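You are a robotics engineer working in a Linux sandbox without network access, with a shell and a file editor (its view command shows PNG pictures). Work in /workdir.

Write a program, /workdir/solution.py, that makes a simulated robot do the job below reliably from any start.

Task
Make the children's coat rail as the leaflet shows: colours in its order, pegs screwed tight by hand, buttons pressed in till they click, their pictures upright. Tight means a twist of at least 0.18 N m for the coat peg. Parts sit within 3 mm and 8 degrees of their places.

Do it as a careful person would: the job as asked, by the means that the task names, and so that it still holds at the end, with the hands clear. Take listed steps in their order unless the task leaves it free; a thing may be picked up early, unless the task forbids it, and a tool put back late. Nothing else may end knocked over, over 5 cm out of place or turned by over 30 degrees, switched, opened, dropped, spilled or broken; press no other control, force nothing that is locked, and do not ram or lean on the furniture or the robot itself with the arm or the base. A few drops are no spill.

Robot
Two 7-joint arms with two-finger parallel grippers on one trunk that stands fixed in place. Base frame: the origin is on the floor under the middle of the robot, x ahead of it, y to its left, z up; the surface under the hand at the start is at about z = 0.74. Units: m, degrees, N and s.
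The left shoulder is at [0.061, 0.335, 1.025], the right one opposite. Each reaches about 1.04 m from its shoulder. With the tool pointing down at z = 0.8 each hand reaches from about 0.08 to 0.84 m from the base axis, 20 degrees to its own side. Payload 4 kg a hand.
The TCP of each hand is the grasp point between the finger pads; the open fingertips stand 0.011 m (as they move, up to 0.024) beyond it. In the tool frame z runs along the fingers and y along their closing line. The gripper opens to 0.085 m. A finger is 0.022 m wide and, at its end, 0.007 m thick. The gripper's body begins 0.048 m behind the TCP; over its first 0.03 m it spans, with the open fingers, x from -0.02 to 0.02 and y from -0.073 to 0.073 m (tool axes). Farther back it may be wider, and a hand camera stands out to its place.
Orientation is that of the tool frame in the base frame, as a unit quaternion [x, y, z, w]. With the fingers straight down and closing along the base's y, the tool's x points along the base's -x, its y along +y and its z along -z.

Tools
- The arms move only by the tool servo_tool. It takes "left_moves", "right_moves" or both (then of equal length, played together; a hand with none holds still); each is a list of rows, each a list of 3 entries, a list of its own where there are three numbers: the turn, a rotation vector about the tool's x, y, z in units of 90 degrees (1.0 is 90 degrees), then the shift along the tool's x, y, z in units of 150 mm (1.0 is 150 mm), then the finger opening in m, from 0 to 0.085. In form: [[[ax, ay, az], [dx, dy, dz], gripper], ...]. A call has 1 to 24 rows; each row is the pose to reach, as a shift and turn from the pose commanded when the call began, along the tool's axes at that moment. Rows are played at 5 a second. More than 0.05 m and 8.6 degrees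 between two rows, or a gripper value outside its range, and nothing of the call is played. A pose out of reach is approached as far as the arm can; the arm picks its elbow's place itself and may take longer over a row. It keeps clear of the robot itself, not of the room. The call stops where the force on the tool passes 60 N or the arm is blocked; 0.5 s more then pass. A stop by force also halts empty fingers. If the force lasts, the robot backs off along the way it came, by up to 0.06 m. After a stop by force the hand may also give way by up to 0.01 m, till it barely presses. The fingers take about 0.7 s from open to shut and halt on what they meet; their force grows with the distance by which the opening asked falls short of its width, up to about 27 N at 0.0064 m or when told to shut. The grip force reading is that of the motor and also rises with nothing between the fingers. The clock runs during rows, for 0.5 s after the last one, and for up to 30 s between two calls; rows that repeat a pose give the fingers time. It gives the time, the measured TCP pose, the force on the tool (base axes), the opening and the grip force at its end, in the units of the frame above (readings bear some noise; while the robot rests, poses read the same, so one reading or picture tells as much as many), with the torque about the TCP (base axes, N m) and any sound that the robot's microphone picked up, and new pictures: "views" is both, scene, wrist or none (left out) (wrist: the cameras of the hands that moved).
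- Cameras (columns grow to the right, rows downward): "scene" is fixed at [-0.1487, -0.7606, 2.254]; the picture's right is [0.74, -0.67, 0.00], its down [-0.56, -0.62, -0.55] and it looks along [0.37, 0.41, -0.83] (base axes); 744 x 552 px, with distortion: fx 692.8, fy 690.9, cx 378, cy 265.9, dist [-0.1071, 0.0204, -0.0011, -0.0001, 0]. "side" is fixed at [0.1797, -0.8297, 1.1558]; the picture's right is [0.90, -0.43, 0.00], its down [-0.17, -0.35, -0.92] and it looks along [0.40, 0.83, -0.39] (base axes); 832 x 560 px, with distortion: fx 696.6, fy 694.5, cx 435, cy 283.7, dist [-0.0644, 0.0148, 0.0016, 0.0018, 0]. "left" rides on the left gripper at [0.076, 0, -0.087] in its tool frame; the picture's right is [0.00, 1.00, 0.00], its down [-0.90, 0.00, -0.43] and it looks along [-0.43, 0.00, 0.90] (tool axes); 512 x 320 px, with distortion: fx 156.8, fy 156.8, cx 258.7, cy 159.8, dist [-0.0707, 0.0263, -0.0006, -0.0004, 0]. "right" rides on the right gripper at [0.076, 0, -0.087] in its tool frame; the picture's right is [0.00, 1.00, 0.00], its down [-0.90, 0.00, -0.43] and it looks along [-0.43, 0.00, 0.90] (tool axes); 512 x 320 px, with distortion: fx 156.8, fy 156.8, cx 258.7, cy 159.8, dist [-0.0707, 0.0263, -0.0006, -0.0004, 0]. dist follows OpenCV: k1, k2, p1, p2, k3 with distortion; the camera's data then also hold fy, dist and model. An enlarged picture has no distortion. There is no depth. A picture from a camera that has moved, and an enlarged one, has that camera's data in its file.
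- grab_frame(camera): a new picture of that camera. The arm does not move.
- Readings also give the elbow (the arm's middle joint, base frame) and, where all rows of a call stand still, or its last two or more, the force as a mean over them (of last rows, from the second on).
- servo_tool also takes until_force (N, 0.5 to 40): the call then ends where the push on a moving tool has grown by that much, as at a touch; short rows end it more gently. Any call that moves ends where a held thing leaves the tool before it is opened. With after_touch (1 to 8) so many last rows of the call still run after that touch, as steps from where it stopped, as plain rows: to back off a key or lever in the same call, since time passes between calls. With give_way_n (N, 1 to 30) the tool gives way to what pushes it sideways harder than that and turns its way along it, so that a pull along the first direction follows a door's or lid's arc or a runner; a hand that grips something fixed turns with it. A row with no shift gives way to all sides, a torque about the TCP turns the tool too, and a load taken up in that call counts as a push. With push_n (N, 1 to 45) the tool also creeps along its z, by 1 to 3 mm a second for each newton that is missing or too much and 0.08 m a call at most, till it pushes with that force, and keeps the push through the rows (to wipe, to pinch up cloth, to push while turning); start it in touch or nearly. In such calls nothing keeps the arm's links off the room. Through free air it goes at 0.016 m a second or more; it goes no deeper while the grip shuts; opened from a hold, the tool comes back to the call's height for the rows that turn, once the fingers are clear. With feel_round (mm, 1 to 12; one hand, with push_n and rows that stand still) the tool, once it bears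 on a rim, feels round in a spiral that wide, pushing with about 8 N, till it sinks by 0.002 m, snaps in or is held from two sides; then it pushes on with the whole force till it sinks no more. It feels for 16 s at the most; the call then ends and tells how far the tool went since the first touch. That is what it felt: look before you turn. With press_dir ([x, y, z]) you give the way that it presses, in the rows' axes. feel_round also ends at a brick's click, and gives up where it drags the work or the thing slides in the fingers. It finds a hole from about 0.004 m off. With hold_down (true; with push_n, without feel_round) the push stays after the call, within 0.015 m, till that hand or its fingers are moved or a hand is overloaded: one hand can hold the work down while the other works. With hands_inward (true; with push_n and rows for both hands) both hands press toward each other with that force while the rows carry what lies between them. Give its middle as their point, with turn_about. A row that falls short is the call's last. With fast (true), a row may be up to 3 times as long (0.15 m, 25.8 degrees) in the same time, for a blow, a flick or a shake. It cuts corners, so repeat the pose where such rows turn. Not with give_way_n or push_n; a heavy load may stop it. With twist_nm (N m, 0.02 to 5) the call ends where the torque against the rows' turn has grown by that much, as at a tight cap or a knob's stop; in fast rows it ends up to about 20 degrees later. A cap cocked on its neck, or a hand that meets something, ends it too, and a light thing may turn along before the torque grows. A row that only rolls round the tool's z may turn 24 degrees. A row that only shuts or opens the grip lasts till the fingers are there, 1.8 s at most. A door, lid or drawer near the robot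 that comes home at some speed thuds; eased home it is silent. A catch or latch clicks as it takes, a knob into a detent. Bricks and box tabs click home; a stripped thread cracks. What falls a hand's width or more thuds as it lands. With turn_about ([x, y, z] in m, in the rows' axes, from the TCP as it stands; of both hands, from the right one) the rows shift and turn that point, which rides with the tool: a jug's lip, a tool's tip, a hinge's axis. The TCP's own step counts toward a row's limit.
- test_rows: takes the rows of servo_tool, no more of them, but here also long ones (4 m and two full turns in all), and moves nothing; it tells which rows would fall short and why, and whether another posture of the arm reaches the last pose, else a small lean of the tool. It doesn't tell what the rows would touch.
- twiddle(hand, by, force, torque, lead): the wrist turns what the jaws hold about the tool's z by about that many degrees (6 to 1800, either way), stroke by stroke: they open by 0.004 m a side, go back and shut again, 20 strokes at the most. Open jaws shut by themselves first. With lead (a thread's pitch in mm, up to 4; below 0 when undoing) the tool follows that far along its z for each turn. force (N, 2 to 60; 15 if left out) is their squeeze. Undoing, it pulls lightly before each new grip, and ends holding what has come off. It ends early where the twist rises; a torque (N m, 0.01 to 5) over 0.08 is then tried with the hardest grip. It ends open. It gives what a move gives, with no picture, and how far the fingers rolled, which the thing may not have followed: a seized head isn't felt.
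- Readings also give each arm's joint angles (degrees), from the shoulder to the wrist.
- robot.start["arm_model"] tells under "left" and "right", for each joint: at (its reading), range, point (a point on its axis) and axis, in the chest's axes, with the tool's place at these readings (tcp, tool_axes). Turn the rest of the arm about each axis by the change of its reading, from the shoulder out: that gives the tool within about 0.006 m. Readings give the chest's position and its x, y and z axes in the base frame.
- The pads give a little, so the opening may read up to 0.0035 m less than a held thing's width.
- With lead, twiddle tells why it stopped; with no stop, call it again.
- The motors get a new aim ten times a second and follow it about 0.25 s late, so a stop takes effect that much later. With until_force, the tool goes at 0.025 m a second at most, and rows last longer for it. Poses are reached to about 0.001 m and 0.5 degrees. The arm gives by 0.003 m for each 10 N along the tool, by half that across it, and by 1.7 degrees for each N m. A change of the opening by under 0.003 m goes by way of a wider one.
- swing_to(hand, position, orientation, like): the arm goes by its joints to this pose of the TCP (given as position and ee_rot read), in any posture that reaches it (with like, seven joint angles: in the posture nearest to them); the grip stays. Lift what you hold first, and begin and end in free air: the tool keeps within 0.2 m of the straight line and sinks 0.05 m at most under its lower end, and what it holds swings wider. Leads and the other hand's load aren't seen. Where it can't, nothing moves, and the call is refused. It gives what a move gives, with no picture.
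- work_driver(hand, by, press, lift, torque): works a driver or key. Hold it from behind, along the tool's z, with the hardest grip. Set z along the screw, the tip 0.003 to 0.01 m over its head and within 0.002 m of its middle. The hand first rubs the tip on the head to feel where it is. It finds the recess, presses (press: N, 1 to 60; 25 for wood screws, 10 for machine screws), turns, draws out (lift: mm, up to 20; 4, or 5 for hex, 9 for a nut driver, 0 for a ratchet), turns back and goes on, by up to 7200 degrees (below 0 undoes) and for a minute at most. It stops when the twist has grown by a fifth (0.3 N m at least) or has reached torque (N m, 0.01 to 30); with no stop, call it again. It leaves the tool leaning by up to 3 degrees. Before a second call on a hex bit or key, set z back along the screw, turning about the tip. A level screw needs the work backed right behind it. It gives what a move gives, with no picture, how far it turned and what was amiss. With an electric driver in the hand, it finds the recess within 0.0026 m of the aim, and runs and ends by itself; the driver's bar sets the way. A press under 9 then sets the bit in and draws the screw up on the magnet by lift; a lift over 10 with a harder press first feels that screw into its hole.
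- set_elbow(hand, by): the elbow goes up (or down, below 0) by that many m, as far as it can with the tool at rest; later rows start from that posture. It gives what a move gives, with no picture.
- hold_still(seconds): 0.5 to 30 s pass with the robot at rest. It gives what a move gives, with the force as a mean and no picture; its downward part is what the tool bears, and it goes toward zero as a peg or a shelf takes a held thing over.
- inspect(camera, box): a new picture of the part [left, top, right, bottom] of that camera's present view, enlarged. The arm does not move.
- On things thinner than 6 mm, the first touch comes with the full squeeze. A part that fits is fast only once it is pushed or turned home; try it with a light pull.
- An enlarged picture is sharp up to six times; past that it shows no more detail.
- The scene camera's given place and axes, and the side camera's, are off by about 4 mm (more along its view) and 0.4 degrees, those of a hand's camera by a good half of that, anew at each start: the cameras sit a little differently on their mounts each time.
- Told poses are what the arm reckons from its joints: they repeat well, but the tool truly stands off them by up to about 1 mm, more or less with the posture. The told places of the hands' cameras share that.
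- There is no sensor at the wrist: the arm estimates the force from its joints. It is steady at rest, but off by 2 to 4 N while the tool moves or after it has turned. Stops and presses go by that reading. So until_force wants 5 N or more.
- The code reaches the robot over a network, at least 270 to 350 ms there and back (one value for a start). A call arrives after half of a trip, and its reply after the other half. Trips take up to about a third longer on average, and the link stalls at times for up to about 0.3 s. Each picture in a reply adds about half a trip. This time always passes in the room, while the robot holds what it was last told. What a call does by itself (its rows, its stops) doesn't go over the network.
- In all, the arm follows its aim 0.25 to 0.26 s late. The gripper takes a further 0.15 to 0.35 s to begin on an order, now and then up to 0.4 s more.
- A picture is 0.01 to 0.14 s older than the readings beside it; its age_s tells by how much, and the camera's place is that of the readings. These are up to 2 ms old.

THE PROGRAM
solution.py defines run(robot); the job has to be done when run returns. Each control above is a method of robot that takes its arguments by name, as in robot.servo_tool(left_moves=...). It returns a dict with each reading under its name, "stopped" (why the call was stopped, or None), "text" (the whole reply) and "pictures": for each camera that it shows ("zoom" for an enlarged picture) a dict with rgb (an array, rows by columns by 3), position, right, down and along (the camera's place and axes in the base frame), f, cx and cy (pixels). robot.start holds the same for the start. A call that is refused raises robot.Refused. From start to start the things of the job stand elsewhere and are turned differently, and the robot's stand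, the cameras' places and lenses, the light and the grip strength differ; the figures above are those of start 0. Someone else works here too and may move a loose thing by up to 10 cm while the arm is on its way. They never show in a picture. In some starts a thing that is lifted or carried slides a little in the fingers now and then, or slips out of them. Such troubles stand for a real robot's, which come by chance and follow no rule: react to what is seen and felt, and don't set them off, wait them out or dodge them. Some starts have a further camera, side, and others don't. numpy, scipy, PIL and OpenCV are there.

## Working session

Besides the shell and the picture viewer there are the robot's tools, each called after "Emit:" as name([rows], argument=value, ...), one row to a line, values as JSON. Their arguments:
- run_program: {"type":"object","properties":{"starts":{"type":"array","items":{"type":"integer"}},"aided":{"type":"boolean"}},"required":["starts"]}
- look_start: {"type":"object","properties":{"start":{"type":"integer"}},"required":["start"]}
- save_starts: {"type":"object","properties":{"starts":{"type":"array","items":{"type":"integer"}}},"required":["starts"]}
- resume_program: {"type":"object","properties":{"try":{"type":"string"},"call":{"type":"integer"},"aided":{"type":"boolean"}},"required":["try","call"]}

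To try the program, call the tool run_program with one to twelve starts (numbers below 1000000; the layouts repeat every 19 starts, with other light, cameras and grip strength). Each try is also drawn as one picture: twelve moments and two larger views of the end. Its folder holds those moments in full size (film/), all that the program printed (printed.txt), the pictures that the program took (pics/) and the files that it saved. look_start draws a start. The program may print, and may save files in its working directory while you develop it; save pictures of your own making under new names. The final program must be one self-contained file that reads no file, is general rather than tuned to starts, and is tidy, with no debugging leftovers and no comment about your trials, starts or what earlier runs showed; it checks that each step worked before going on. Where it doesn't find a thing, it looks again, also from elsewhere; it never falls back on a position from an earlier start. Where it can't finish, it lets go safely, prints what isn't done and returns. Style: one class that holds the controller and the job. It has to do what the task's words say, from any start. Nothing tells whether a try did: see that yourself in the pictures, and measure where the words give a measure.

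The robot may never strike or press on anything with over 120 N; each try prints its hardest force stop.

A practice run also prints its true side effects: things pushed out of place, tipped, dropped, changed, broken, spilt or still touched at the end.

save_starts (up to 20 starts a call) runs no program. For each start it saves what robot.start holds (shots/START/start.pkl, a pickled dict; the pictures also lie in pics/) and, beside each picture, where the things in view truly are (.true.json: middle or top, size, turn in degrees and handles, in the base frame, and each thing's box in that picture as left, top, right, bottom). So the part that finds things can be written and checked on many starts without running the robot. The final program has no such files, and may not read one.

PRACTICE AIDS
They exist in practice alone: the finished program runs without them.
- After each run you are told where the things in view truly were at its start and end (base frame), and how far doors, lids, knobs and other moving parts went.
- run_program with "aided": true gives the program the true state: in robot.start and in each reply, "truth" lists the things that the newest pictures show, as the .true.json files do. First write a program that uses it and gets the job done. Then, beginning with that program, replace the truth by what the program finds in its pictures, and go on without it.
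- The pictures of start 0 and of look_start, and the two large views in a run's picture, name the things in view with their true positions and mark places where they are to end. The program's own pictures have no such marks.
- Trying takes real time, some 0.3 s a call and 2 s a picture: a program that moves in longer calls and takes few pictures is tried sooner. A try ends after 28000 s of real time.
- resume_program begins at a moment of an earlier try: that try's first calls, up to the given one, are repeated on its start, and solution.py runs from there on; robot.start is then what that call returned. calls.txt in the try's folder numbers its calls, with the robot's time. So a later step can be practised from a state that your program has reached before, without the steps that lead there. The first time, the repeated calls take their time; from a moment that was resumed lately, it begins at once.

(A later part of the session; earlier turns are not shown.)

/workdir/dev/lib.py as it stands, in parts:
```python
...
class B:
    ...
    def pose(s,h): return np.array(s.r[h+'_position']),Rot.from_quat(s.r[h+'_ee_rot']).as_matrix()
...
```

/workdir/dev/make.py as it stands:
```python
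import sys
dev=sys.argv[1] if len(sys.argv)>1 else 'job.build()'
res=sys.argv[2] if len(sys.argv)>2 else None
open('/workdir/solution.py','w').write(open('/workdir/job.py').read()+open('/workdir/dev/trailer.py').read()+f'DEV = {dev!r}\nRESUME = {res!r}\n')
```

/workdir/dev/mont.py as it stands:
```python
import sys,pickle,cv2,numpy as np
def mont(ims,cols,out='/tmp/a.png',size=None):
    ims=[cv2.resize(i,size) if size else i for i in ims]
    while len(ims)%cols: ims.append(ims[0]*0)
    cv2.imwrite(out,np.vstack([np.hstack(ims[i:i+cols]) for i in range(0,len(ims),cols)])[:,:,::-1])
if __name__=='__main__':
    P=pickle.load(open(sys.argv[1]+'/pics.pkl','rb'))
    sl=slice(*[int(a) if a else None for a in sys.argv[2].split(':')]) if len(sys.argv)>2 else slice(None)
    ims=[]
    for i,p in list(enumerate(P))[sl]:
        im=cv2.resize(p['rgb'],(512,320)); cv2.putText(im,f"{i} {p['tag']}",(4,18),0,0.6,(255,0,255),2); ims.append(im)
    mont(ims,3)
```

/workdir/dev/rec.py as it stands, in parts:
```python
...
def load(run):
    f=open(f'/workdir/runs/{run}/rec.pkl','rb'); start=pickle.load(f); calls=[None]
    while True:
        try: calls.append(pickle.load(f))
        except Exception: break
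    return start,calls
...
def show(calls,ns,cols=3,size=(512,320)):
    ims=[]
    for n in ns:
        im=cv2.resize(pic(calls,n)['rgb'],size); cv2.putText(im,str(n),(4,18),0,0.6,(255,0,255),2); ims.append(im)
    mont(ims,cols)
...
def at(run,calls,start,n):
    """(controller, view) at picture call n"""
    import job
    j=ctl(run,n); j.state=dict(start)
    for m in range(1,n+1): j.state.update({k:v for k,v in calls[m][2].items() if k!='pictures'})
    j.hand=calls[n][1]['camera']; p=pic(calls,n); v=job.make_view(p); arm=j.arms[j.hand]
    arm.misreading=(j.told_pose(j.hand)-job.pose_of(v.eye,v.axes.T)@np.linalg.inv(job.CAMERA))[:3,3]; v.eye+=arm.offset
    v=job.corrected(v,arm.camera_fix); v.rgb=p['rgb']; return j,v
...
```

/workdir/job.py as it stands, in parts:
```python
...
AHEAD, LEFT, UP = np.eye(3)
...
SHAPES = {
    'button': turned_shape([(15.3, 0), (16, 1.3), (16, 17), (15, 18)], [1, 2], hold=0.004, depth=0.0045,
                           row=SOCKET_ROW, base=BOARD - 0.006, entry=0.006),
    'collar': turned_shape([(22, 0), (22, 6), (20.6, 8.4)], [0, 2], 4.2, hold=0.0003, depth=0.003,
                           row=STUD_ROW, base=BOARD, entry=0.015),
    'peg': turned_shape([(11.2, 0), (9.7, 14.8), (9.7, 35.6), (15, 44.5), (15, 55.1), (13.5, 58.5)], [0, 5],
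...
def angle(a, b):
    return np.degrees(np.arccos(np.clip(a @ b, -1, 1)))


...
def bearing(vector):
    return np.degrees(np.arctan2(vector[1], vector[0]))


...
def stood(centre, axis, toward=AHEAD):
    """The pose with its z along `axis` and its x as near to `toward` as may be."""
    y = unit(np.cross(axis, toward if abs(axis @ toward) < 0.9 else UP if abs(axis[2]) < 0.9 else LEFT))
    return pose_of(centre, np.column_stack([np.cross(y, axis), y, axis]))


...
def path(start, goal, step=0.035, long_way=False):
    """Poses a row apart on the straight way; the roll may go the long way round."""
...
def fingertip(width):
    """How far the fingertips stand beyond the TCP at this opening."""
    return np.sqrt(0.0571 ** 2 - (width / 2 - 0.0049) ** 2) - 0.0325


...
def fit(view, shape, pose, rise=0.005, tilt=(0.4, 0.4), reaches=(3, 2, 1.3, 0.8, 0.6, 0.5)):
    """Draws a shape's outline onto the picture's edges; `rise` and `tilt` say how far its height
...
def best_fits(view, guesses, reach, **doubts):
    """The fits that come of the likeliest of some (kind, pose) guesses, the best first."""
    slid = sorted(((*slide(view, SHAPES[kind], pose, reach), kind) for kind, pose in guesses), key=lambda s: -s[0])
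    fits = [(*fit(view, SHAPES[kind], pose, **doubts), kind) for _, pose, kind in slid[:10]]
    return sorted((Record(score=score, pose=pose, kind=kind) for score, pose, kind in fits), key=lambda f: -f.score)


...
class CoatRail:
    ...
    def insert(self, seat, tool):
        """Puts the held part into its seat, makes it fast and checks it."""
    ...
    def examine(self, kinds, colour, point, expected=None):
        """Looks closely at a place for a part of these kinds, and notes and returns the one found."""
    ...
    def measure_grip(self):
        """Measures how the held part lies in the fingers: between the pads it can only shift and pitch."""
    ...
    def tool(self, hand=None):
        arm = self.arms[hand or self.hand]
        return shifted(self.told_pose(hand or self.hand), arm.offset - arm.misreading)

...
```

View /tmp/b.png

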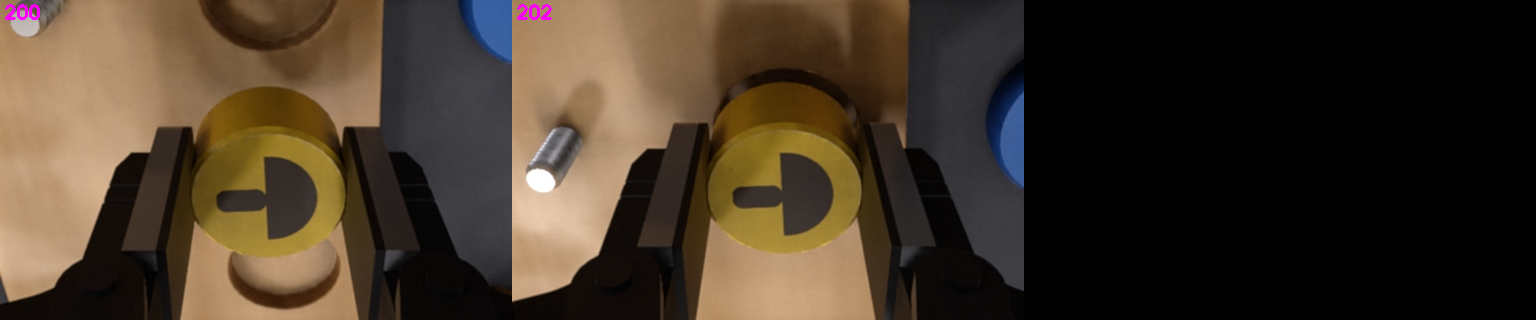

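```bash
cd /workdir && python3 - <<'E'
s=open('job.py').read()
def rep(a,b,n=1):
    global s
    assert s.count(a)==n,(s.count(a),a)
    s=s.replace(a,b)
rep("[(15.3, 0), (16, 1.3), (16, 17), (15, 18)], [1, 2],","[(15, 0), (16, 1), (16, 17), (15, 18)], [0, 1, 2, 3],")
rep('''    """The fits that come of the likeliest of some (kind, pose) guesses, the best first."""''','''    """The fits that come of the likeliest of some (kind, pose) guesses, and of the first
    just as it stands; the best first."""''')
rep('''for _, pose, kind in slid[:10]]
''','''for _, pose, kind in slid[:10]]
    fits += [(*fit(view, SHAPES[kind], pose, reaches=(1, 0.7, 0.5, 0.5), **doubts), kind) for kind, pose in guesses[:1]]
''')
open('job.py','w').write(s)
E
cat > dev/t_grip.py <<'E'
import sys,re; sys.path.insert(0,'dev')
from rec import *; from job import *; import job
bf=job.best_fits; last=[0]
def f(*a,**k):
    r=bf(*a,**k); last[0]=r[0]; return r
job.best_fits=f
for run in sys.argv[1:]:
    s,c=load(run); kind=None; line=''
    for l in open(f'runs/{run}/log.txt'):
        if '=== MOUNT' in l: kind=l.split()[4]; grip=None; print(line) if line else 0; line=''
        if 'set_down' in l: grip=None; print(line); line=''
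        if ' measure_grip ' in l and 'RAISED' not in l:
            n=int(l.split()[0]); j,v=at(run,c,s,n); sh=SHAPES[kind]
            if grip is None: grip=stood(np.array([0,0,fingertip(2*sh.radius)-sh.depth+sh.hold]),-UP)
            j.held=Record(kind=kind,grip=grip); j.close_up=lambda *a: v; j.measure_grip(); grip=j.held.grip
            raw=np.degrees(np.arcsin((inv(j.tool())@last[0].pose)[0,2]))
            line+=f"{n}{kind[0]} {last[0].score:.2f} {(grip[:3,3]*1000).round(1)} p{raw:.1f} b{bearing(grip[:3,0]):.0f} | "
    print(line)
E
python3 dev/t_grip.py 010_start0 010_start9
cat > dev/t_exam.py <<'E'
"""Re-runs examine() on the recorded close-ups and compares with the truth of aided runs."""
import sys,re; sys.path.insert(0,'dev')
from rec import *; from job import *; import job
bf=job.best_fits; last=[0]
def f(*a,**k):
    r=bf(*a,**k); last[0]=max(last[0],r[0].score); return r
job.best_fits=f
S={}
for run in sys.argv[1:]:
    s,c=load(run)
    for l in open(f'runs/{run}/log.txt'):
        m=re.match(r' *(\d+) +\S+ examine (\w+) \((.*?)\) (\w+) \[(.*?)\]',l)
        if not m: continue
        n=int(m[1]); j,v=at(run,c,s,n); j.parts=[]; j.close_up=lambda *a: v; last[0]=0
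        point=np.array(m[5].split(),float); colour=None if m[4]=='None' else m[4]; kinds=tuple(m[3].split(','))
        p=j.examine(kinds,colour,point)
        T=[t for t in c[n][2].get('truth',[]) if t['name'].split()[-1] in kinds and (colour is None or colour in t['name']) and norm(np.array(t['centre'])[:2]-point[:2])<.03]
        if p is None:
            if T: print(run,n,'MISSED',T[0]['name'],round(last[0],2))
            else: S.setdefault('none',[]).append(last[0])
            continue
        if not T: print(run,n,'FALSE',p.kind,p.colour,p.pose[:3,3],round(last[0],2)); continue
        t=T[0]; tilt=angle(p.pose[:3,2],UP); S.setdefault(p.kind,[]).append(last[0])
        if abs(tilt-t['tilt'])>3 or t['tilt']>5 or p.kind not in t['name'] or last[0]<.6: print(run,n,t['name'],p.kind,'tilt',t['tilt'],round(tilt),'score',round(last[0],2),'dist',round(norm(v.eye-point),2))
for k,v in S.items(): print(k,len(v),np.percentile(v,[0,10,50,90,100]).round(2))
E
python3 dev/t_exam.py 010_start0 010_start9 010_start4
```

```text
140b 0.84 [-1.  -0.1 23.8] p0.0 b-127 | 144b 0.86 [-1.1 -0.1 23.9] p0.9 b-127 | 
162b 0.82 [ 0.2 -0.  22.7] p1.0 b-66 | 167b 0.80 [ 0.6 -0.  22.1] p0.9 b-66 | 170b 0.77 [ 0.5 -0.  22.5] p-0.1 b-67 | 
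195b 0.88 [-1.1 -0.1 22.8] p1.3 b87 | 200b 0.87 [-0.8 -0.1 22.6] p1.4 b87 | 202b 0.88 [-0.6 -0.1 22.5] p0.4 b86 | 
227b 0.84 [-0.9 -0.1 23.8] p0.6 b124 | 232b 0.83 [-0.8 -0.2 23.3] p1.2 b125 | 236b 0.80 [-0.7 -0.1 23.6] p0.3 b124 | 
257b 0.81 [ 0.8 -0.1 23.8] p0.3 b100 | 262b 0.81 [ 0.7 -0.  24.1] p0.3 b100 | 266b 0.83 [ 1.1 -0.1 23.5] p0.1 b100 | 

160b 0.85 [-1.6  0.2 23.7] p-0.2 b109 | 164b 0.87 [-1.6  0.3 23.7] p0.2 b110 | 
211b 0.76 [-0.8  0.2 23. ] p0.2 b-102 | 215b 0.78 [-1.   0.2 23.2] p0.9 b-103 | 
233b 0.87 [-0.3 -0.  22.5] p0.3 b-56 | 238b 0.87 [-0.5 -0.1 22.8] p0.1 b-56 | 242b 0.87 [-0.3 -0.1 22.5] p-0.3 b-56 | 
266b 0.86 [-1.4  0.2 23.7] p0.2 b124 | 271b 0.84 [-1.2  0.2 23.1] p0.8 b125 | 275b 0.81 [-1.2  0.2 23.4] p-0.1 b125 | 
296b 0.84 [ 0.1  0.2 22.9] p0.4 b119 | 301b 0.81 [-0.   0.2 23.2] p0.4 b119 | 305b 0.82 [ 0.   0.2 23.5] p-0.7 b120 | 
326b 0.85 [-1.9  0.2 23. ] p0.4 b142 | 331b 0.88 [-1.9  0.2 23. ] p0.1 b141 | 335b 0.86 [-1.6  0.2 22.8] p-0.5 b141 | 

010_start0 81 purple house button button tilt 90 90 score 0.53 dist 0.39
010_start0 89 purple house button button tilt 90 90 score 0.71 dist 0.33
010_start0 94 coat peg peg tilt 0 0 score 0.54 dist 0.5
010_start0 124 purple collar collar tilt 21 21 score 0.81 dist 0.29
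010_start9 90 blue collar collar tilt 20 21 score 0.54 dist 0.6
010_start9 115 yellow collar collar tilt 0 0 score 0.53 dist 0.44
010_start4 81 MISSED purple collar 0.41
010_start4 106 MISSED coat peg 0.44
010_start4 107 MISSED coat peg 0.45
010_start4 112 purple collar collar tilt 21 25 score 0.87 dist 0.34
010_start4 232 MISSED blue boat button 0.4
button 57 [0.53 0.71 0.79 0.83 0.85]
collar 26 [0.53 0.68 0.81 0.88 0.91]
peg 15 [0.54 0.66 0.74 0.78 0.82]
none 23 [0.12 0.21 0.27 0.43 0.46]
```

```bash
cd /workdir && for r in 010_start4 010_start0 010_start9; do stat -c '%y %n' runs/$r/solution.py runs/$r/log.txt runs/$r/film.png | cut -c12-19,36-; done; du -sh runs; df -h . | tail -1; python3 dev/make.py 'job.build()'
```

```text
08:17:54 runs/010_start4/solution.py
08:33:10 runs/010_start4/log.txt
00:00:00 runs/010_start4/film.png
08:17:55 runs/010_start0/solution.py
08:28:37 runs/010_start0/log.txt
00:00:00 runs/010_start0/film.png
08:17:55 runs/010_start9/solution.py
08:29:43 runs/010_start9/log.txt
00:00:00 runs/010_start9/film.png
506M	runs
/dev/vda        252G  2.0G   80G   3% /
```

Emit:
run_program(starts=[4,0,9,16], aided=true)

```text
start 4: the program ran to its end; ended at 1523 s after 626 calls; force stops 0; side effects: none; picture: runs/011_start4/film.png
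truly, at the start (base frame, m): red collar middle [0.672, 0.138, 0.754], turned 162.0 degrees; yellow collar middle [0.643, 0.349, 0.754], turned 114.0 degrees; green collar middle [0.717, 0.369, 0.754], turned 65.0 degrees; blue collar middle [0.678, 0.009, 0.754], turned -154.0 degrees; purple collar middle [0.449, 0.251, 0.751], turned -135.0 degrees; coat peg middle [0.737, 0.254, 0.779], turned 75.0 degrees; red heart button middle [0.611, -0.413, 0.759], turned 53.0 degrees; coat peg middle [0.744, 0.083, 0.779], turned -163.0 degrees; yellow mushroom button middle [0.538, -0.34, 0.759], turned -161.0 degrees; coat peg middle [0.658, -0.097, 0.779], turned -31.0 degrees; green tree button middle [0.593, -0.3, 0.759], turned -80.0 degrees; coat peg middle [0.728, -0.165, 0.779], turned -74.0 degrees; blue boat button middle [0.718, -0.306, 0.759], turned -27.0 degrees; coat peg middle [0.692, -0.249, 0.779], turned -179.0 degrees; purple house button middle [0.528, -0.39, 0.759], turned 178.0 degrees; peg board middle [0.563, -0.015, 0.765], turned -90.0 degrees
truly, at the end (base frame, m): red collar middle [0.539, 0.16, 0.77], turned 73.0 degrees; yellow collar middle [0.539, 0.073, 0.77], turned 106.0 degrees; green collar middle [0.539, -0.015, 0.77], turned 60.0 degrees; blue collar middle [0.54, -0.103, 0.77], turned -124.0 degrees; purple collar middle [0.54, -0.192, 0.77], turned -88.0 degrees; coat peg middle [0.54, 0.161, 0.804], turned 89.0 degrees; red heart button middle [0.592, 0.161, 0.769], turned -90.0 degrees; coat peg middle [0.54, 0.073, 0.804], turned -138.0 degrees; yellow mushroom button middle [0.592, 0.073, 0.769], turned -91.0 degrees; coat peg middle [0.54, -0.015, 0.804], turned -48.0 degrees; green tree button middle [0.592, -0.015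, 0.769], turned -90.0 degrees; coat peg middle [0.54, -0.103, 0.804], turned -135.0 degrees; blue boat button middle [0.592, -0.103, 0.769], turned -89.0 degrees; coat peg middle [0.54, -0.191, 0.804], turned 169.0 degrees; purple house button middle [0.592, -0.191, 0.769], turned -91.0 degrees
red place, button: it does not go in
purple place, collar: it has slipped out of the fingers
The rail is finished.

start 0: the program ran to its end; ended at 1560 s after 607 calls; force stops 0; side effects: none; picture: runs/011_start0/film.png
truly, at the start (base frame, m): red collar middle [0.582, 0.257, 0.754], turned 179.0 degrees; yellow collar middle [0.675, 0.232, 0.754], turned -102.0 degrees; green collar middle [0.732, 0.034, 0.754], turned -91.0 degrees; blue collar middle [0.663, 0.065, 0.754], turned -2.0 degrees; purple collar middle [0.678, 0.392, 0.752], turned -179.0 degrees; coat peg middle [0.736, 0.229, 0.779], turned 57.0 degrees; red heart button middle [0.615, -0.353, 0.759], turned 172.0 degrees; coat peg middle [0.664, 0.13, 0.779], turned 110.0 degrees; yellow mushroom button middle [0.428, -0.308, 0.749], turned -27.0 degrees; coat peg middle [0.661, -0.054, 0.779], turned 94.0 degrees; green tree button middle [0.593, -0.3, 0.759], turned -80.0 degrees; coat peg middle [0.734, -0.171, 0.779], turned -120.0 degrees; blue boat button middle [0.662, -0.281, 0.759], turned 125.0 degrees; coat peg middle [0.655, -0.215, 0.779], turned 12.0 degrees; purple house button middle [0.477, -0.434, 0.756], turned 5.0 degrees; peg board middle [0.563, -0.015, 0.765], turned -90.0 degrees
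truly, at the end (base frame, m): red collar middle [0.539, 0.161, 0.77], turned 119.0 degrees; yellow collar middle [0.54, 0.072, 0.77], turned -103.0 degrees; green collar middle [0.539, -0.015, 0.77], turned -15.0 degrees; blue collar middle [0.539, -0.104, 0.77], turned -63.0 degrees; purple collar middle [0.539, -0.191, 0.77], turned -165.0 degrees; coat peg middle [0.539, 0.161, 0.804], turned 79.0 degrees; red heart button middle [0.591, 0.161, 0.769], turned -90.0 degrees; coat peg middle [0.539, 0.073, 0.804], turned 102.0 degrees; yellow mushroom button middle [0.591, 0.073, 0.769], turned -91.0 degrees; coat peg middle [0.539, -0.015, 0.804], turned 82.0 degrees; green tree button middle [0.591, -0.015, 0.769], turned -91.0 degrees; coat peg middle [0.539, -0.103, 0.804], turned 179.0 degrees; blue boat button middle [0.591, -0.103, 0.769], turned -90.0 degrees; coat peg middle [0.54, -0.191, 0.804], turned 0.0 degrees; purple house button middle [0.592, -0.191, 0.769], turned -91.0 degrees
The rail is finished.

start 9: the program ran to its end; ended at 749 s after 465 calls; force stops 0; side effects: none; picture: runs/011_start9/film.png
truly, at the start (base frame, m): red collar middle [0.38, 0.169, 0.744], turned -112.0 degrees; yellow collar middle [0.509, 0.522, 0.744], turned 81.0 degrees; green collar middle [0.414, 0.04, 0.744], turned 130.0 degrees; blue collar middle [0.449, 0.304, 0.751], turned 11.0 degrees; purple collar middle [0.667, 0.474, 0.744], turned -88.0 degrees; coat peg middle [0.655, 0.236, 0.779], turned 133.0 degrees; red heart button middle [0.633, -0.325, 0.759], turned -65.0 degrees; coat peg middle [0.659, 0.102, 0.779], turned -43.0 degrees; yellow mushroom button middle [0.471, -0.259, 0.759], turned 165.0 degrees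; coat peg middle [0.664, -0.005, 0.779], turned -67.0 degrees; green tree button middle [0.593, -0.25, 0.759], turned -80.0 degrees; coat peg middle [0.657, -0.085, 0.779], turned 114.0 degrees; blue boat button middle [0.741, -0.253, 0.759], turned 150.0 degrees; coat peg middle [0.671, -0.151, 0.779], turned -57.0 degrees; purple house button middle [0.561, -0.402, 0.749], turned -143.0 degrees; peg board middle [0.563, 0.035, 0.765], turned -90.0 degrees
truly, at the end (base frame, m): red collar middle [0.54, 0.211, 0.77], turned -128.0 degrees; yellow collar middle [0.509, 0.522, 0.744], turned 81.0 degrees; green collar middle [0.54, 0.036, 0.77], turned 145.0 degrees; blue collar middle [0.54, -0.053, 0.77], turned 25.0 degrees; purple collar middle [0.541, -0.141, 0.77], turned -104.0 degrees; coat peg middle [0.655, 0.236, 0.779], turned 133.0 degrees; red heart button middle [0.593, 0.211, 0.769], turned -90.0 degrees; coat peg middle [0.659, 0.102, 0.779], turned -43.0 degrees; yellow mushroom button middle [0.592, 0.123, 0.769], turned -89.0 degrees; coat peg middle [0.664, -0.005, 0.779], turned -67.0 degrees; green tree button middle [0.592, 0.035, 0.769], turned -90.0 degrees; coat peg middle [0.657, -0.085, 0.779], turned 114.0 degrees; blue boat button middle [0.592, -0.053, 0.769], turned -90.0 degrees; coat peg middle [0.671, -0.151, 0.779], turned -57.0 degrees; purple house button middle [0.592, -0.141, 0.769], turned -91.0 degrees
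yellow place, collar: found no way to grasp it
yellow place, collar: found no way to grasp it
yellow place, collar: found no way to grasp it
yellow place, collar: found no way to grasp it
yellow place, collar: found no way to grasp it
yellow place, collar: found no way to grasp it
yellow place, collar: found no way to grasp it
yellow place, collar: found no way to grasp it
Not done (counted from the left): collar 2, peg 1, peg 2, peg 3, peg 4, peg 5

start 16: the program ran to its end; ended at 1627 s after 628 calls; force stops 0; side effects: none; picture: runs/011_start16/film.png
truly, at the start (base frame, m): red collar middle [0.3, 0.206, 0.744], turned -68.0 degrees; yellow collar middle [0.629, 0.303, 0.754], turned -137.0 degrees; green collar middle [0.521, 0.336, 0.754], turned 101.0 degrees; blue collar middle [0.636, 0.399, 0.754], turned -154.0 degrees; purple collar middle [0.469, 0.417, 0.754], turned -30.0 degrees; coat peg middle [0.746, 0.238, 0.779], turned 125.0 degrees; red heart button middle [0.634, -0.386, 0.749], turned -52.0 degrees; coat peg middle [0.781, 0.159, 0.769], turned 83.0 degrees; yellow mushroom button middle [0.447, -0.228, 0.754], turned -13.0 degrees; coat peg middle [0.669, -0.034, 0.779], turned -120.0 degrees; green tree button middle [0.593, -0.25, 0.759], turned -80.0 degrees; coat peg middle [0.719, -0.106, 0.779], turned -11.0 degrees; blue boat button middle [0.694, -0.303, 0.759], turned 25.0 degrees; coat peg middle [0.663, -0.182, 0.779], turned -170.0 degrees; purple house button middle [0.558, -0.373, 0.756], turned 116.0 degrees; peg board middle [0.563, 0.035, 0.765], turned -90.0 degrees
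truly, at the end (base frame, m): red collar middle [0.54, 0.211, 0.77], turned -38.0 degrees; yellow collar middle [0.54, 0.123, 0.77], turned -168.0 degrees; green collar middle [0.539, 0.035, 0.77], turned 70.0 degrees; blue collar middle [0.539, -0.053, 0.77], turned -166.0 degrees; purple collar middle [0.54, -0.141, 0.77], turned -45.0 degrees; coat peg middle [0.54, 0.211, 0.804], turned 156.0 degrees; red heart button middle [0.592, 0.211, 0.769], turned -90.0 degrees; coat peg middle [0.54, 0.123, 0.804], turned -54.0 degrees; yellow mushroom button middle [0.592, 0.123, 0.769], turned -91.0 degrees; coat peg middle [0.54, 0.035, 0.804], turned -134.0 degrees; green tree button middle [0.592, 0.035, 0.769], turned -90.0 degrees; coat peg middle [0.54, -0.053, 0.804], turned -69.0 degrees; blue boat button middle [0.592, -0.053, 0.769], turned -89.0 degrees; coat peg middle [0.54, -0.141, 0.804], turned 177.0 degrees; purple house button middle [0.592, -0.141, 0.769], turned -91.0 degrees
purple place, peg: it has shifted in the fingers
The rail is finished.
```

```bash
cd /workdir; cp job.py dev/job_v2.py
for r in 011_start4 011_start16; do stat -c '%y %n' runs/$r/log.txt | cut -c12-19,36-; done
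grep -v "  fit \|examine_dowel\|^      \[\| search \| study " runs/011_start4/log.txt | sed -n '/=== MOUNT button 0/,/=== MOUNT button 1/p' | cut -c1-200 | sed -n '10,48p'
```

```text
10:13:21 runs/011_start4/log.txt
10:14:52 runs/011_start16/log.txt
 147   180.9 set_down right -> None cpu0.3
 147   180.9 plan_pick right [red button <[390.7   0.8 749.2] z[0.01 0.   1.  ] b144.0>] <[594.9 155.9 769. ] z[0. 0. 1.] b-0.1> -> {hand=left tool=<[390.8   0.9 772.2] z[-0.01 -0.   -1.  ] b-45.0> di
 151   188.6 examine left (button) red [0.3907 0.0008 0.7492] [red button <[390.4   1.2 749. ] z[ 0. -0.  1.] b144.0>] -> [red button <[390.4   1.2 749. ] z[ 0. -0.  1.] b144.0>] cpu0.1
 153   191.4 examine left (button) red [0.3904 0.0012 0.749 ] [red button <[390.5   1.1 749. ] z[ 0. -0.  1.] b144.0>] -> [red button <[390.5   1.1 749. ] z[ 0. -0.  1.] b144.0>] cpu0.1
 153   191.4 close_in left [red button <[390.5   1.1 749. ] z[ 0. -0.  1.] b144.0>] {hand=left tool=<[390.8   0.9 772.2] z[-0.01 -0.   -1.  ] b-45.0> direct=True cost=0.9746} -> True cpu0.5
 154   194.4 approach left <[390.5   1.1 798. ] z[-0.  0. -1.] b-45.0> <[390.5   1.1 772. ] z[-0.  0. -1.] b-45.0> -> False <[390.7   0.8 772.3] z[-0. -0. -1.] b-45.4> (1.7000,0.2000,-0.8000) cpu0.0
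 157   197.9 measure_grip left -> None <[-0.1  0.1 22.8] z[ 0.  0. -1.] b170.6> cpu0.1
 161   207.5 measure_seat left button <[594.9 155.9 769. ] z[0. 0. 1.] b-0.1> -> <[595.  155.9 769. ] z[0. 0. 1.] b-0.1> cpu0.0
 162   207.5 measure_grip left -> None <[ 0.   0.1 22.5] z[ 0.  0. -1.] b170.6> cpu0.1
 164   210.3 measure_grip left -> None <[ 0.4  0.1 22. ] z[ 0.  0. -1.] b170.6> cpu0.1
 164   210.3 line_up left [red button <[390.5   1.1 749. ] z[ 0. -0.  1.] b144.0>] <[595.  155.9 769. ] z[0. 0. 1.] b-0.1> <[594.8 155.9 791.8] z[-0.  0. -1.] b170.4> -> <[595.3 155.8 791. ] z[-0.  0.
 165   213.2 approach left <[595.3 155.8 800. ] z[-0.  0. -1.] b170.4> <[595.3 155.8 788. ] z[-0.  0. -1.] b170.4> -> False <[595.6 155.5 789.9] z[ 0.  0. -1.] b170.7> (0.6000,-0.1000,5.4000) cpu0.0
 166   215.0 press_home left [red button <[390.5   1.1 749. ] z[ 0. -0.  1.] b144.0>] <[595.3 155.8 791. ] z[-0.  0. -1.] b170.4> -> False <[595.6 155.5 789.8] z[ 0.  0. -1.] b170.7>  cpu0.0
 170   219.0 measure_seat left button <[595.  155.9 769. ] z[0. 0. 1.] b-0.1> -> <[594.9 155.9 769. ] z[0. 0. 1.] b-0.1> cpu0.0
 171   219.0 measure_grip left -> None <[ 0.2  0.1 19.9] z[-0.  0. -1.] b168.6> cpu0.1
 173   221.8 measure_grip left -> None <[ 0.5  0.1 19.3] z[-0.  0. -1.] b168.6> cpu0.1
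 173   221.8 line_up left [red button <[390.5   1.1 749. ] z[ 0. -0.  1.] b144.0>] <[594.9 155.9 769. ] z[0. 0. 1.] b-0.1> <[595.3 155.8 791. ] z[-0.  0. -1.] b170.4> -> <[595.4 155.7 788.3] z[ 0.  0.
 174   224.8 approach left <[595.4 155.7 797.3] z[ 0.  0. -1.] b168.4> <[595.4 155.7 785.3] z[ 0.  0. -1.] b168.4> -> False <[595.2 155.3 790.1] z[ 0.01  0.   -1.  ] b168.2> (-2.0000,0.8000,6.4000) cp
 175   226.6 press_home left [red button <[390.5   1.1 749. ] z[ 0. -0.  1.] b144.0>] <[595.4 155.7 788.3] z[ 0.  0. -1.] b168.4> -> False <[595.2 155.3 790. ] z[ 0. -0. -1.] b168.2>  cpu0.0
 179   230.2 measure_seat left button <[594.9 155.9 769. ] z[0. 0. 1.] b-0.1> -> <[594.7 156.1 769. ] z[0. 0. 1.] b-0.1> cpu0.0
 180   230.2 measure_grip left -> None <[ 0.3  0.1 19.7] z[-0.  0. -1.] b168.6> cpu0.1
 182   233.0 measure_grip left -> None <[ 0.5  0.1 19.4] z[-0.  0. -1.] b168.6> cpu0.1
 182   233.0 line_up left [red button <[390.5   1.1 749. ] z[ 0. -0.  1.] b144.0>] <[594.7 156.1 769. ] z[0. 0. 1.] b-0.1> <[595.4 155.7 788.3] z[ 0.  0. -1.] b168.4> -> <[595.2 155.9 788.4] z[ 0.  0.
 183   233.0    * servo_tool es on the row's line, as far along as the tool got None None [  0.  54. -33.  80.  32.  55. 152.] [0.5917 0.1612 0.7891] 0.0314
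 183   236.1 approach left <[595.2 155.9 797.4] z[ 0.  0. -1.] b168.4> <[595.2 155.9 785.4] z[ 0.  0. -1.] b168.4> -> True <[594.7 155.7 790. ] z[-0.   -0.01 -1.  ] b168.2> (-1.3000,-1.1000,1.4000) cp
 184   238.0 press_home left [red button <[390.5   1.1 749. ] z[ 0. -0.  1.] b144.0>] <[595.2 155.9 788.4] z[ 0.  0. -1.] b168.4> -> False <[594.7 155.3 789.8] z[-0. -0. -1.] b168.3>  cpu0.0
 184   238.0 mount RAISED it does not go in
 188   243.3 measure_grip left -> None <[ 0.2  0.1 19.8] z[ 0.  0. -1.] b168.6> cpu0.1
 189   247.4 approach left <[392.3   0.8 766.8] z[ 0.  0. -1.] b-135.1> -> False <[392.6   0.8 769. ] z[ 0.  0. -1.] b-135.1> (-0.6000,0.1000,3.1000) cpu0.0
 191   251.2 set_down left -> None cpu0.2
 191   251.2 recover left -> None cpu0.2
 191   251.2 === MOUNT button 0
 191   251.2 plan_pick left [red button <[392.4   0.7 749.1] z[-0. -0.  1.] b56.4>] <[594.9 155.9 769. ] z[0. 0. 1.] b-0.1> -> {hand=left tool=<[392.4   0.7 772.2] z[ 0.  0. -1.] b-120.0> direct=True 
 194   253.1 examine left (button) red [0.3924 0.0007 0.7491] [red button <[392.5   0.5 749. ] z[-0. -0.  1.] b56.0>] -> [red button <[392.5   0.5 749. ] z[-0. -0.  1.] b56.0>] cpu0.1
 196   255.9 examine left (button) red [0.3925 0.0005 0.749 ] [red button <[392.5   0.9 749. ] z[-0. -0.  1.] b56.0>] -> [red button <[392.5   0.9 749. ] z[-0. -0.  1.] b56.0>] cpu0.1
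 196   255.9 close_in left [red button <[392.5   0.9 749. ] z[-0. -0.  1.] b56.0>] {hand=left tool=<[392.4   0.7 772.2] z[ 0.  0. -1.] b-120.0> direct=True cost=0.3803} -> True cpu0.4
 197   259.1 approach left <[392.5   0.9 798. ] z[ 0.  0. -1.] b-120.4> <[392.5   0.9 772. ] z[ 0.  0. -1.] b-120.4> -> False <[392.1   1.4 771.8] z[-0.  0. -1.] b-120.3> (0.7000,-0.2000,0.0000) cpu0.
 200   262.6 measure_grip left -> None <[-0.4  0.1 23.6] z[ 0. -0. -1.] b-176.3> cpu0.1
 204   269.7 measure_seat left button <[594.9 155.9 769. ] z[0. 0. 1.] b-0.1> -> <[594. 156. 769.] z[0. 0. 1.] b-0.1> cpu0.0
```

```bash
cd /workdir && for s in 4 0 16; do echo == $s; grep "twiddle" runs/011_start$s/log.txt | awk '{$3="";$4=""; print}' | cut -c1-170 | head -12; done
```

```text
== 4
496 729.2   None 810.0000 [ -9. 51. -52. 89. 45. 63. 171.] [0.5394 0.1605 0.8431] 0.0446
497 790.8   he twist at the wrist rose to the torque asked for None 630.0000 [ 8. 41. -19. 89. 17. 53. 52.] [0.5393 0.1606 0.8418] 0.0446
535 912.0   None 810.0000 [ 2. 54. -51. 81. 44. 66. 165.] [0.5397 0.0725 0.8459] 0.0446
536 973.5   he twist at the wrist rose to the torque asked for None 630.0000 [ 18. 44. -19. 82. 16. 56. 47.] [0.5394 0.0715 0.8456] 0.0446
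559 1072.2   None 900.0000 [ 41. 47. 15. 75. -12. 60. -70.] [ 0.5394 -0.0152 0.8429] 0.0446
560 1135.8   he twist at the wrist rose to the torque asked for None 535.0000 [ 35. 46. 2. 75. -0. 59. -31.] [ 0.5401 -0.015 0.8429] 0.0446
598 1247.4   None 900.0000 [ 33. 42. 14. 85. -12. 54. -61.] [ 0.5394 -0.1036 0.8416] 0.0446
599 1310.4   he twist at the wrist rose to the torque asked for None 529.0000 [ 25. 42. -0. 84. -0. 54. -22.] [ 0.5396 -0.1037 0.841 ] 0.0446
621 1394.4   None 900.0000 [ 25. 38. 14. 93. -12. 50. -51.] [ 0.5394 -0.1916 0.8431] 0.0446
622 1459.4   he twist at the wrist rose to the torque asked for None 539.0000 [ 16. 38. 0. 93. -1. 49. -13.] [ 0.5396 -0.1919 0.8424] 0.0446
== 0
493 786.4   None 810.0000 [ -8. 50. -51. 88. 44. 63. 171.] [0.5399 0.1606 0.8445] 0.0449
494 847.8   he twist at the wrist rose to the torque asked for None 630.0000 [ 8. 41. -20. 89. 18. 53. 55.] [0.5402 0.1608 0.8434] 0.0446
516 942.5   None 810.0000 [ 2. 55. -52. 80. 43. 67. 166.] [0.5406 0.0725 0.844 ] 0.0449
517 1004.0   he twist at the wrist rose to the torque asked for None 630.0000 [ 17. 46. -20. 80. 16. 58. 50.] [0.5404 0.0723 0.843 ] 0.0446
540 1102.9   None 900.0000 [ 41. 46. 16. 77. -14. 58. -68.] [ 0.5395 -0.0156 0.8421] 0.0446
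541 1166.4   he twist at the wrist rose to the torque asked for None 535.0000 [ 34. 46. 3. 76. -3. 58. -35.] [ 0.5403 -0.0155 0.8424] 0.0449
579 1284.4   None 900.0000 [ 34. 42. 14. 86. -12. 54. -62.] [ 0.539 -0.103 0.842] 0.0446
580 1347.5   he twist at the wrist rose to the torque asked for None 529.0000 [ 25. 42. 0. 86. -0. 53. -23.] [ 0.5396 -0.1036 0.8411] 0.0449
602 1433.4   None 900.0000 [ 25. 39. 14. 92. -11. 52. -53.] [ 0.5398 -0.1909 0.8418] 0.0446
603 1497.1   he twist at the wrist rose to the torque asked for None 538.0000 [ 17. 39. 0. 91. 1. 51. -13.] [ 0.5395 -0.1911 0.8411] 0.0449
== 16
453 742.0   None 800.0000 [-15. 48. -50. 93. 42. 59. 168.] [0.5395 0.211 0.8439] 0.0444
454 803.6   he twist at the wrist rose to the torque asked for None 630.0000 [ 1. 40. -21. 93. 18. 51. 60.] [0.5396 0.2108 0.843 ] 0.0448
515 965.6   None 810.0000 [ -4. 51. -51. 86. 43. 63. 168.] [0.5396 0.1227 0.8437] 0.0444
516 1027.0   he twist at the wrist rose to the torque asked for None 631.0000 [ 12. 43. -21. 87. 19. 54. 57.] [0.5393 0.1227 0.8428] 0.0448
538 1125.1   None 900.0000 [ 44. 50. 15. 67. -14. 64. -74.] [0.5393 0.0348 0.8428] 0.0444
539 1188.8   he twist at the wrist rose to the torque asked for None 525.0000 [ 37. 50. 0. 66. -2. 64. -31.] [0.5393 0.0346 0.8421] 0.0448
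577 1301.9   None 900.0000 [ 37. 45. 14. 79. -12. 58. -67.] [ 0.5393 -0.0527 0.8429] 0.0444
578 1365.9   he twist at the wrist rose to the torque asked for None 558.0000 [ 33. 44. 5. 79. -4. 57. -42.] [ 0.5396 -0.0529 0.8418] 0.0444
623 1490.4   None 800.0000 [ 35. 65. -34. 42. 32. 80. 158.] [ 0.5399 -0.1419 0.8425] 0.0444
624 1551.2   he twist at the wrist rose to the torque asked for None 644.0000 [ 40. 62. -14. 44. 14. 76. 57.] [ 0.5396 -0.1418 0.8415] 0.0444
```

```bash
cd /workdir && python3 - <<'E'
import sys; sys.path.insert(0,'dev')
from rec import *
s,c=load('011_start4')
for n in list(range(155,168))+[171,173,174,175,182,183,184,207,208,209,210]:
    name,k,r=c[n]
    if name=='inspect': print(n,'pic',[(t['centre'],t['yaw'],t['tilt']) for t in r.get('truth',[]) if 'heart' in t['name'] or 'board' in t['name']])
    else: print(n,name,[a for a in k if 'moves' not in a],r['left_position'],r['left_force'],r['left_gripper_width'],r['left_finger_force'],r.get('heard'),[l[:150] for l in r['text'].split('\n') if not l.startswith(('left','right','chest','time','truth','stopped'))])
show(c,[164,171,173,182,207,211])
E
grep -h "press_home .*button\|approach\|snap" runs/011_start{0,16,9}/log.txt | grep -A2 -B1 "snap" | grep "\* servo" | cut -c1-75 | awk '{print $1,$5,$6,$7}' | tr '\n' ';'
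```

```text
155 servo_tool [] [0.3875, 0.0064, 0.7711] [1.3, 0.6, -0.8] 0.0317 36.4 None []
156 servo_tool [] [0.3872, 0.0063, 0.7964] [1.1, -1.2, -0.9] 0.0317 36.8 None []
157 pic [([0.387, 0.006, 0.774], 54.0, 0), ([0.563, -0.015, 0.765], -90.0, 0)]
158 servo_tool [] [0.387, 0.0063, 0.8511] [0.2, -1.6, -2.0] 0.0317 36.8 None []
159 servo_tool [] [0.6186, 0.1558, 0.8509] [-5.3, 2.3, -0.8] 0.0317 37.0 None []
160 servo_tool [] [0.6198, 0.1572, 0.8175] [-5.2, 2.5, -0.7] 0.0317 36.3 None []
161 pic [([0.62, 0.157, 0.797], -90.0, 0), ([0.608, -0.015, 0.75], -90.0, 0)]
162 pic [([0.62, 0.157, 0.797], -90.0, 0), ([0.608, -0.015, 0.75], -90.0, 0)]
163 servo_tool [] [0.5921, 0.1615, 0.8002] [-6.3, 4.1, -2.7] 0.0317 36.0 None []
164 pic [([0.592, 0.161, 0.778], -90.0, 0), ([0.563, -0.015, 0.765], -90.0, 0)]
165 servo_tool ['until_force'] [0.5925, 0.1612, 0.7891] [0.6, -0.1, 5.4] 0.0314 36.4 None []
166 servo_tool ['push_n'] [0.5925, 0.1612, 0.789] [-2.3, 1.0, 14.2] 0.0314 36.8 None []
167 servo_tool [] [0.5925, 0.1613, 0.8436] [-1.3, -0.6, 0.7] 0.0314 36.6 None []
171 pic [([0.62, 0.158, 0.797], -89.0, 0), ([0.608, -0.015, 0.75], -90.0, 0)]
173 pic [([0.592, 0.162, 0.779], -90.0, 0), ([0.563, -0.015, 0.765], -90.0, 0)]
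174 servo_tool ['until_force'] [0.5922, 0.1606, 0.7892] [-2.0, 0.8, 6.4] 0.0314 37.1 None []
175 servo_tool ['push_n'] [0.5922, 0.1606, 0.7891] [-5.0, 1.9, 15.2] 0.0314 36.6 None []
182 pic [([0.592, 0.161, 0.779], -90.0, 1), ([0.563, -0.015, 0.765], -90.0, 0)]
183 servo_tool ['until_force'] [0.5917, 0.1612, 0.7891] [-1.3, -1.1, 1.4] 0.0314 36.9 None []
184 servo_tool ['push_n'] [0.5917, 0.1608, 0.7889] [-5.8, 0.8, 14.7] 0.0314 37.2 None []
207 pic [([0.591, 0.161, 0.779], -90.0, 1), ([0.563, -0.015, 0.765], -90.0, 0)]
208 servo_tool ['until_force'] [0.5914, 0.161, 0.7919] [-1.6, 0.1, 6.5] 0.032 36.9 snap ['heard: snap']
209 servo_tool [] [0.5914, 0.161, 0.7918] [-0.1, -0.6, -0.1] 0.0422 0.0 None []
210 servo_tool [] [0.5914, 0.1614, 0.8488] [-0.5, -1.0, -0.1] 0.0422 0.1 None []
164 es on the;187 snap None [;211 snap None [32.;234 es on the;302 snap None [;183 es on the;225 snap None [;248 snap None [34.;270 es on the;312 es on the;156 es on the;198 es on the;220 snap None [37.;240 snap None [31.;260 es on the;
```

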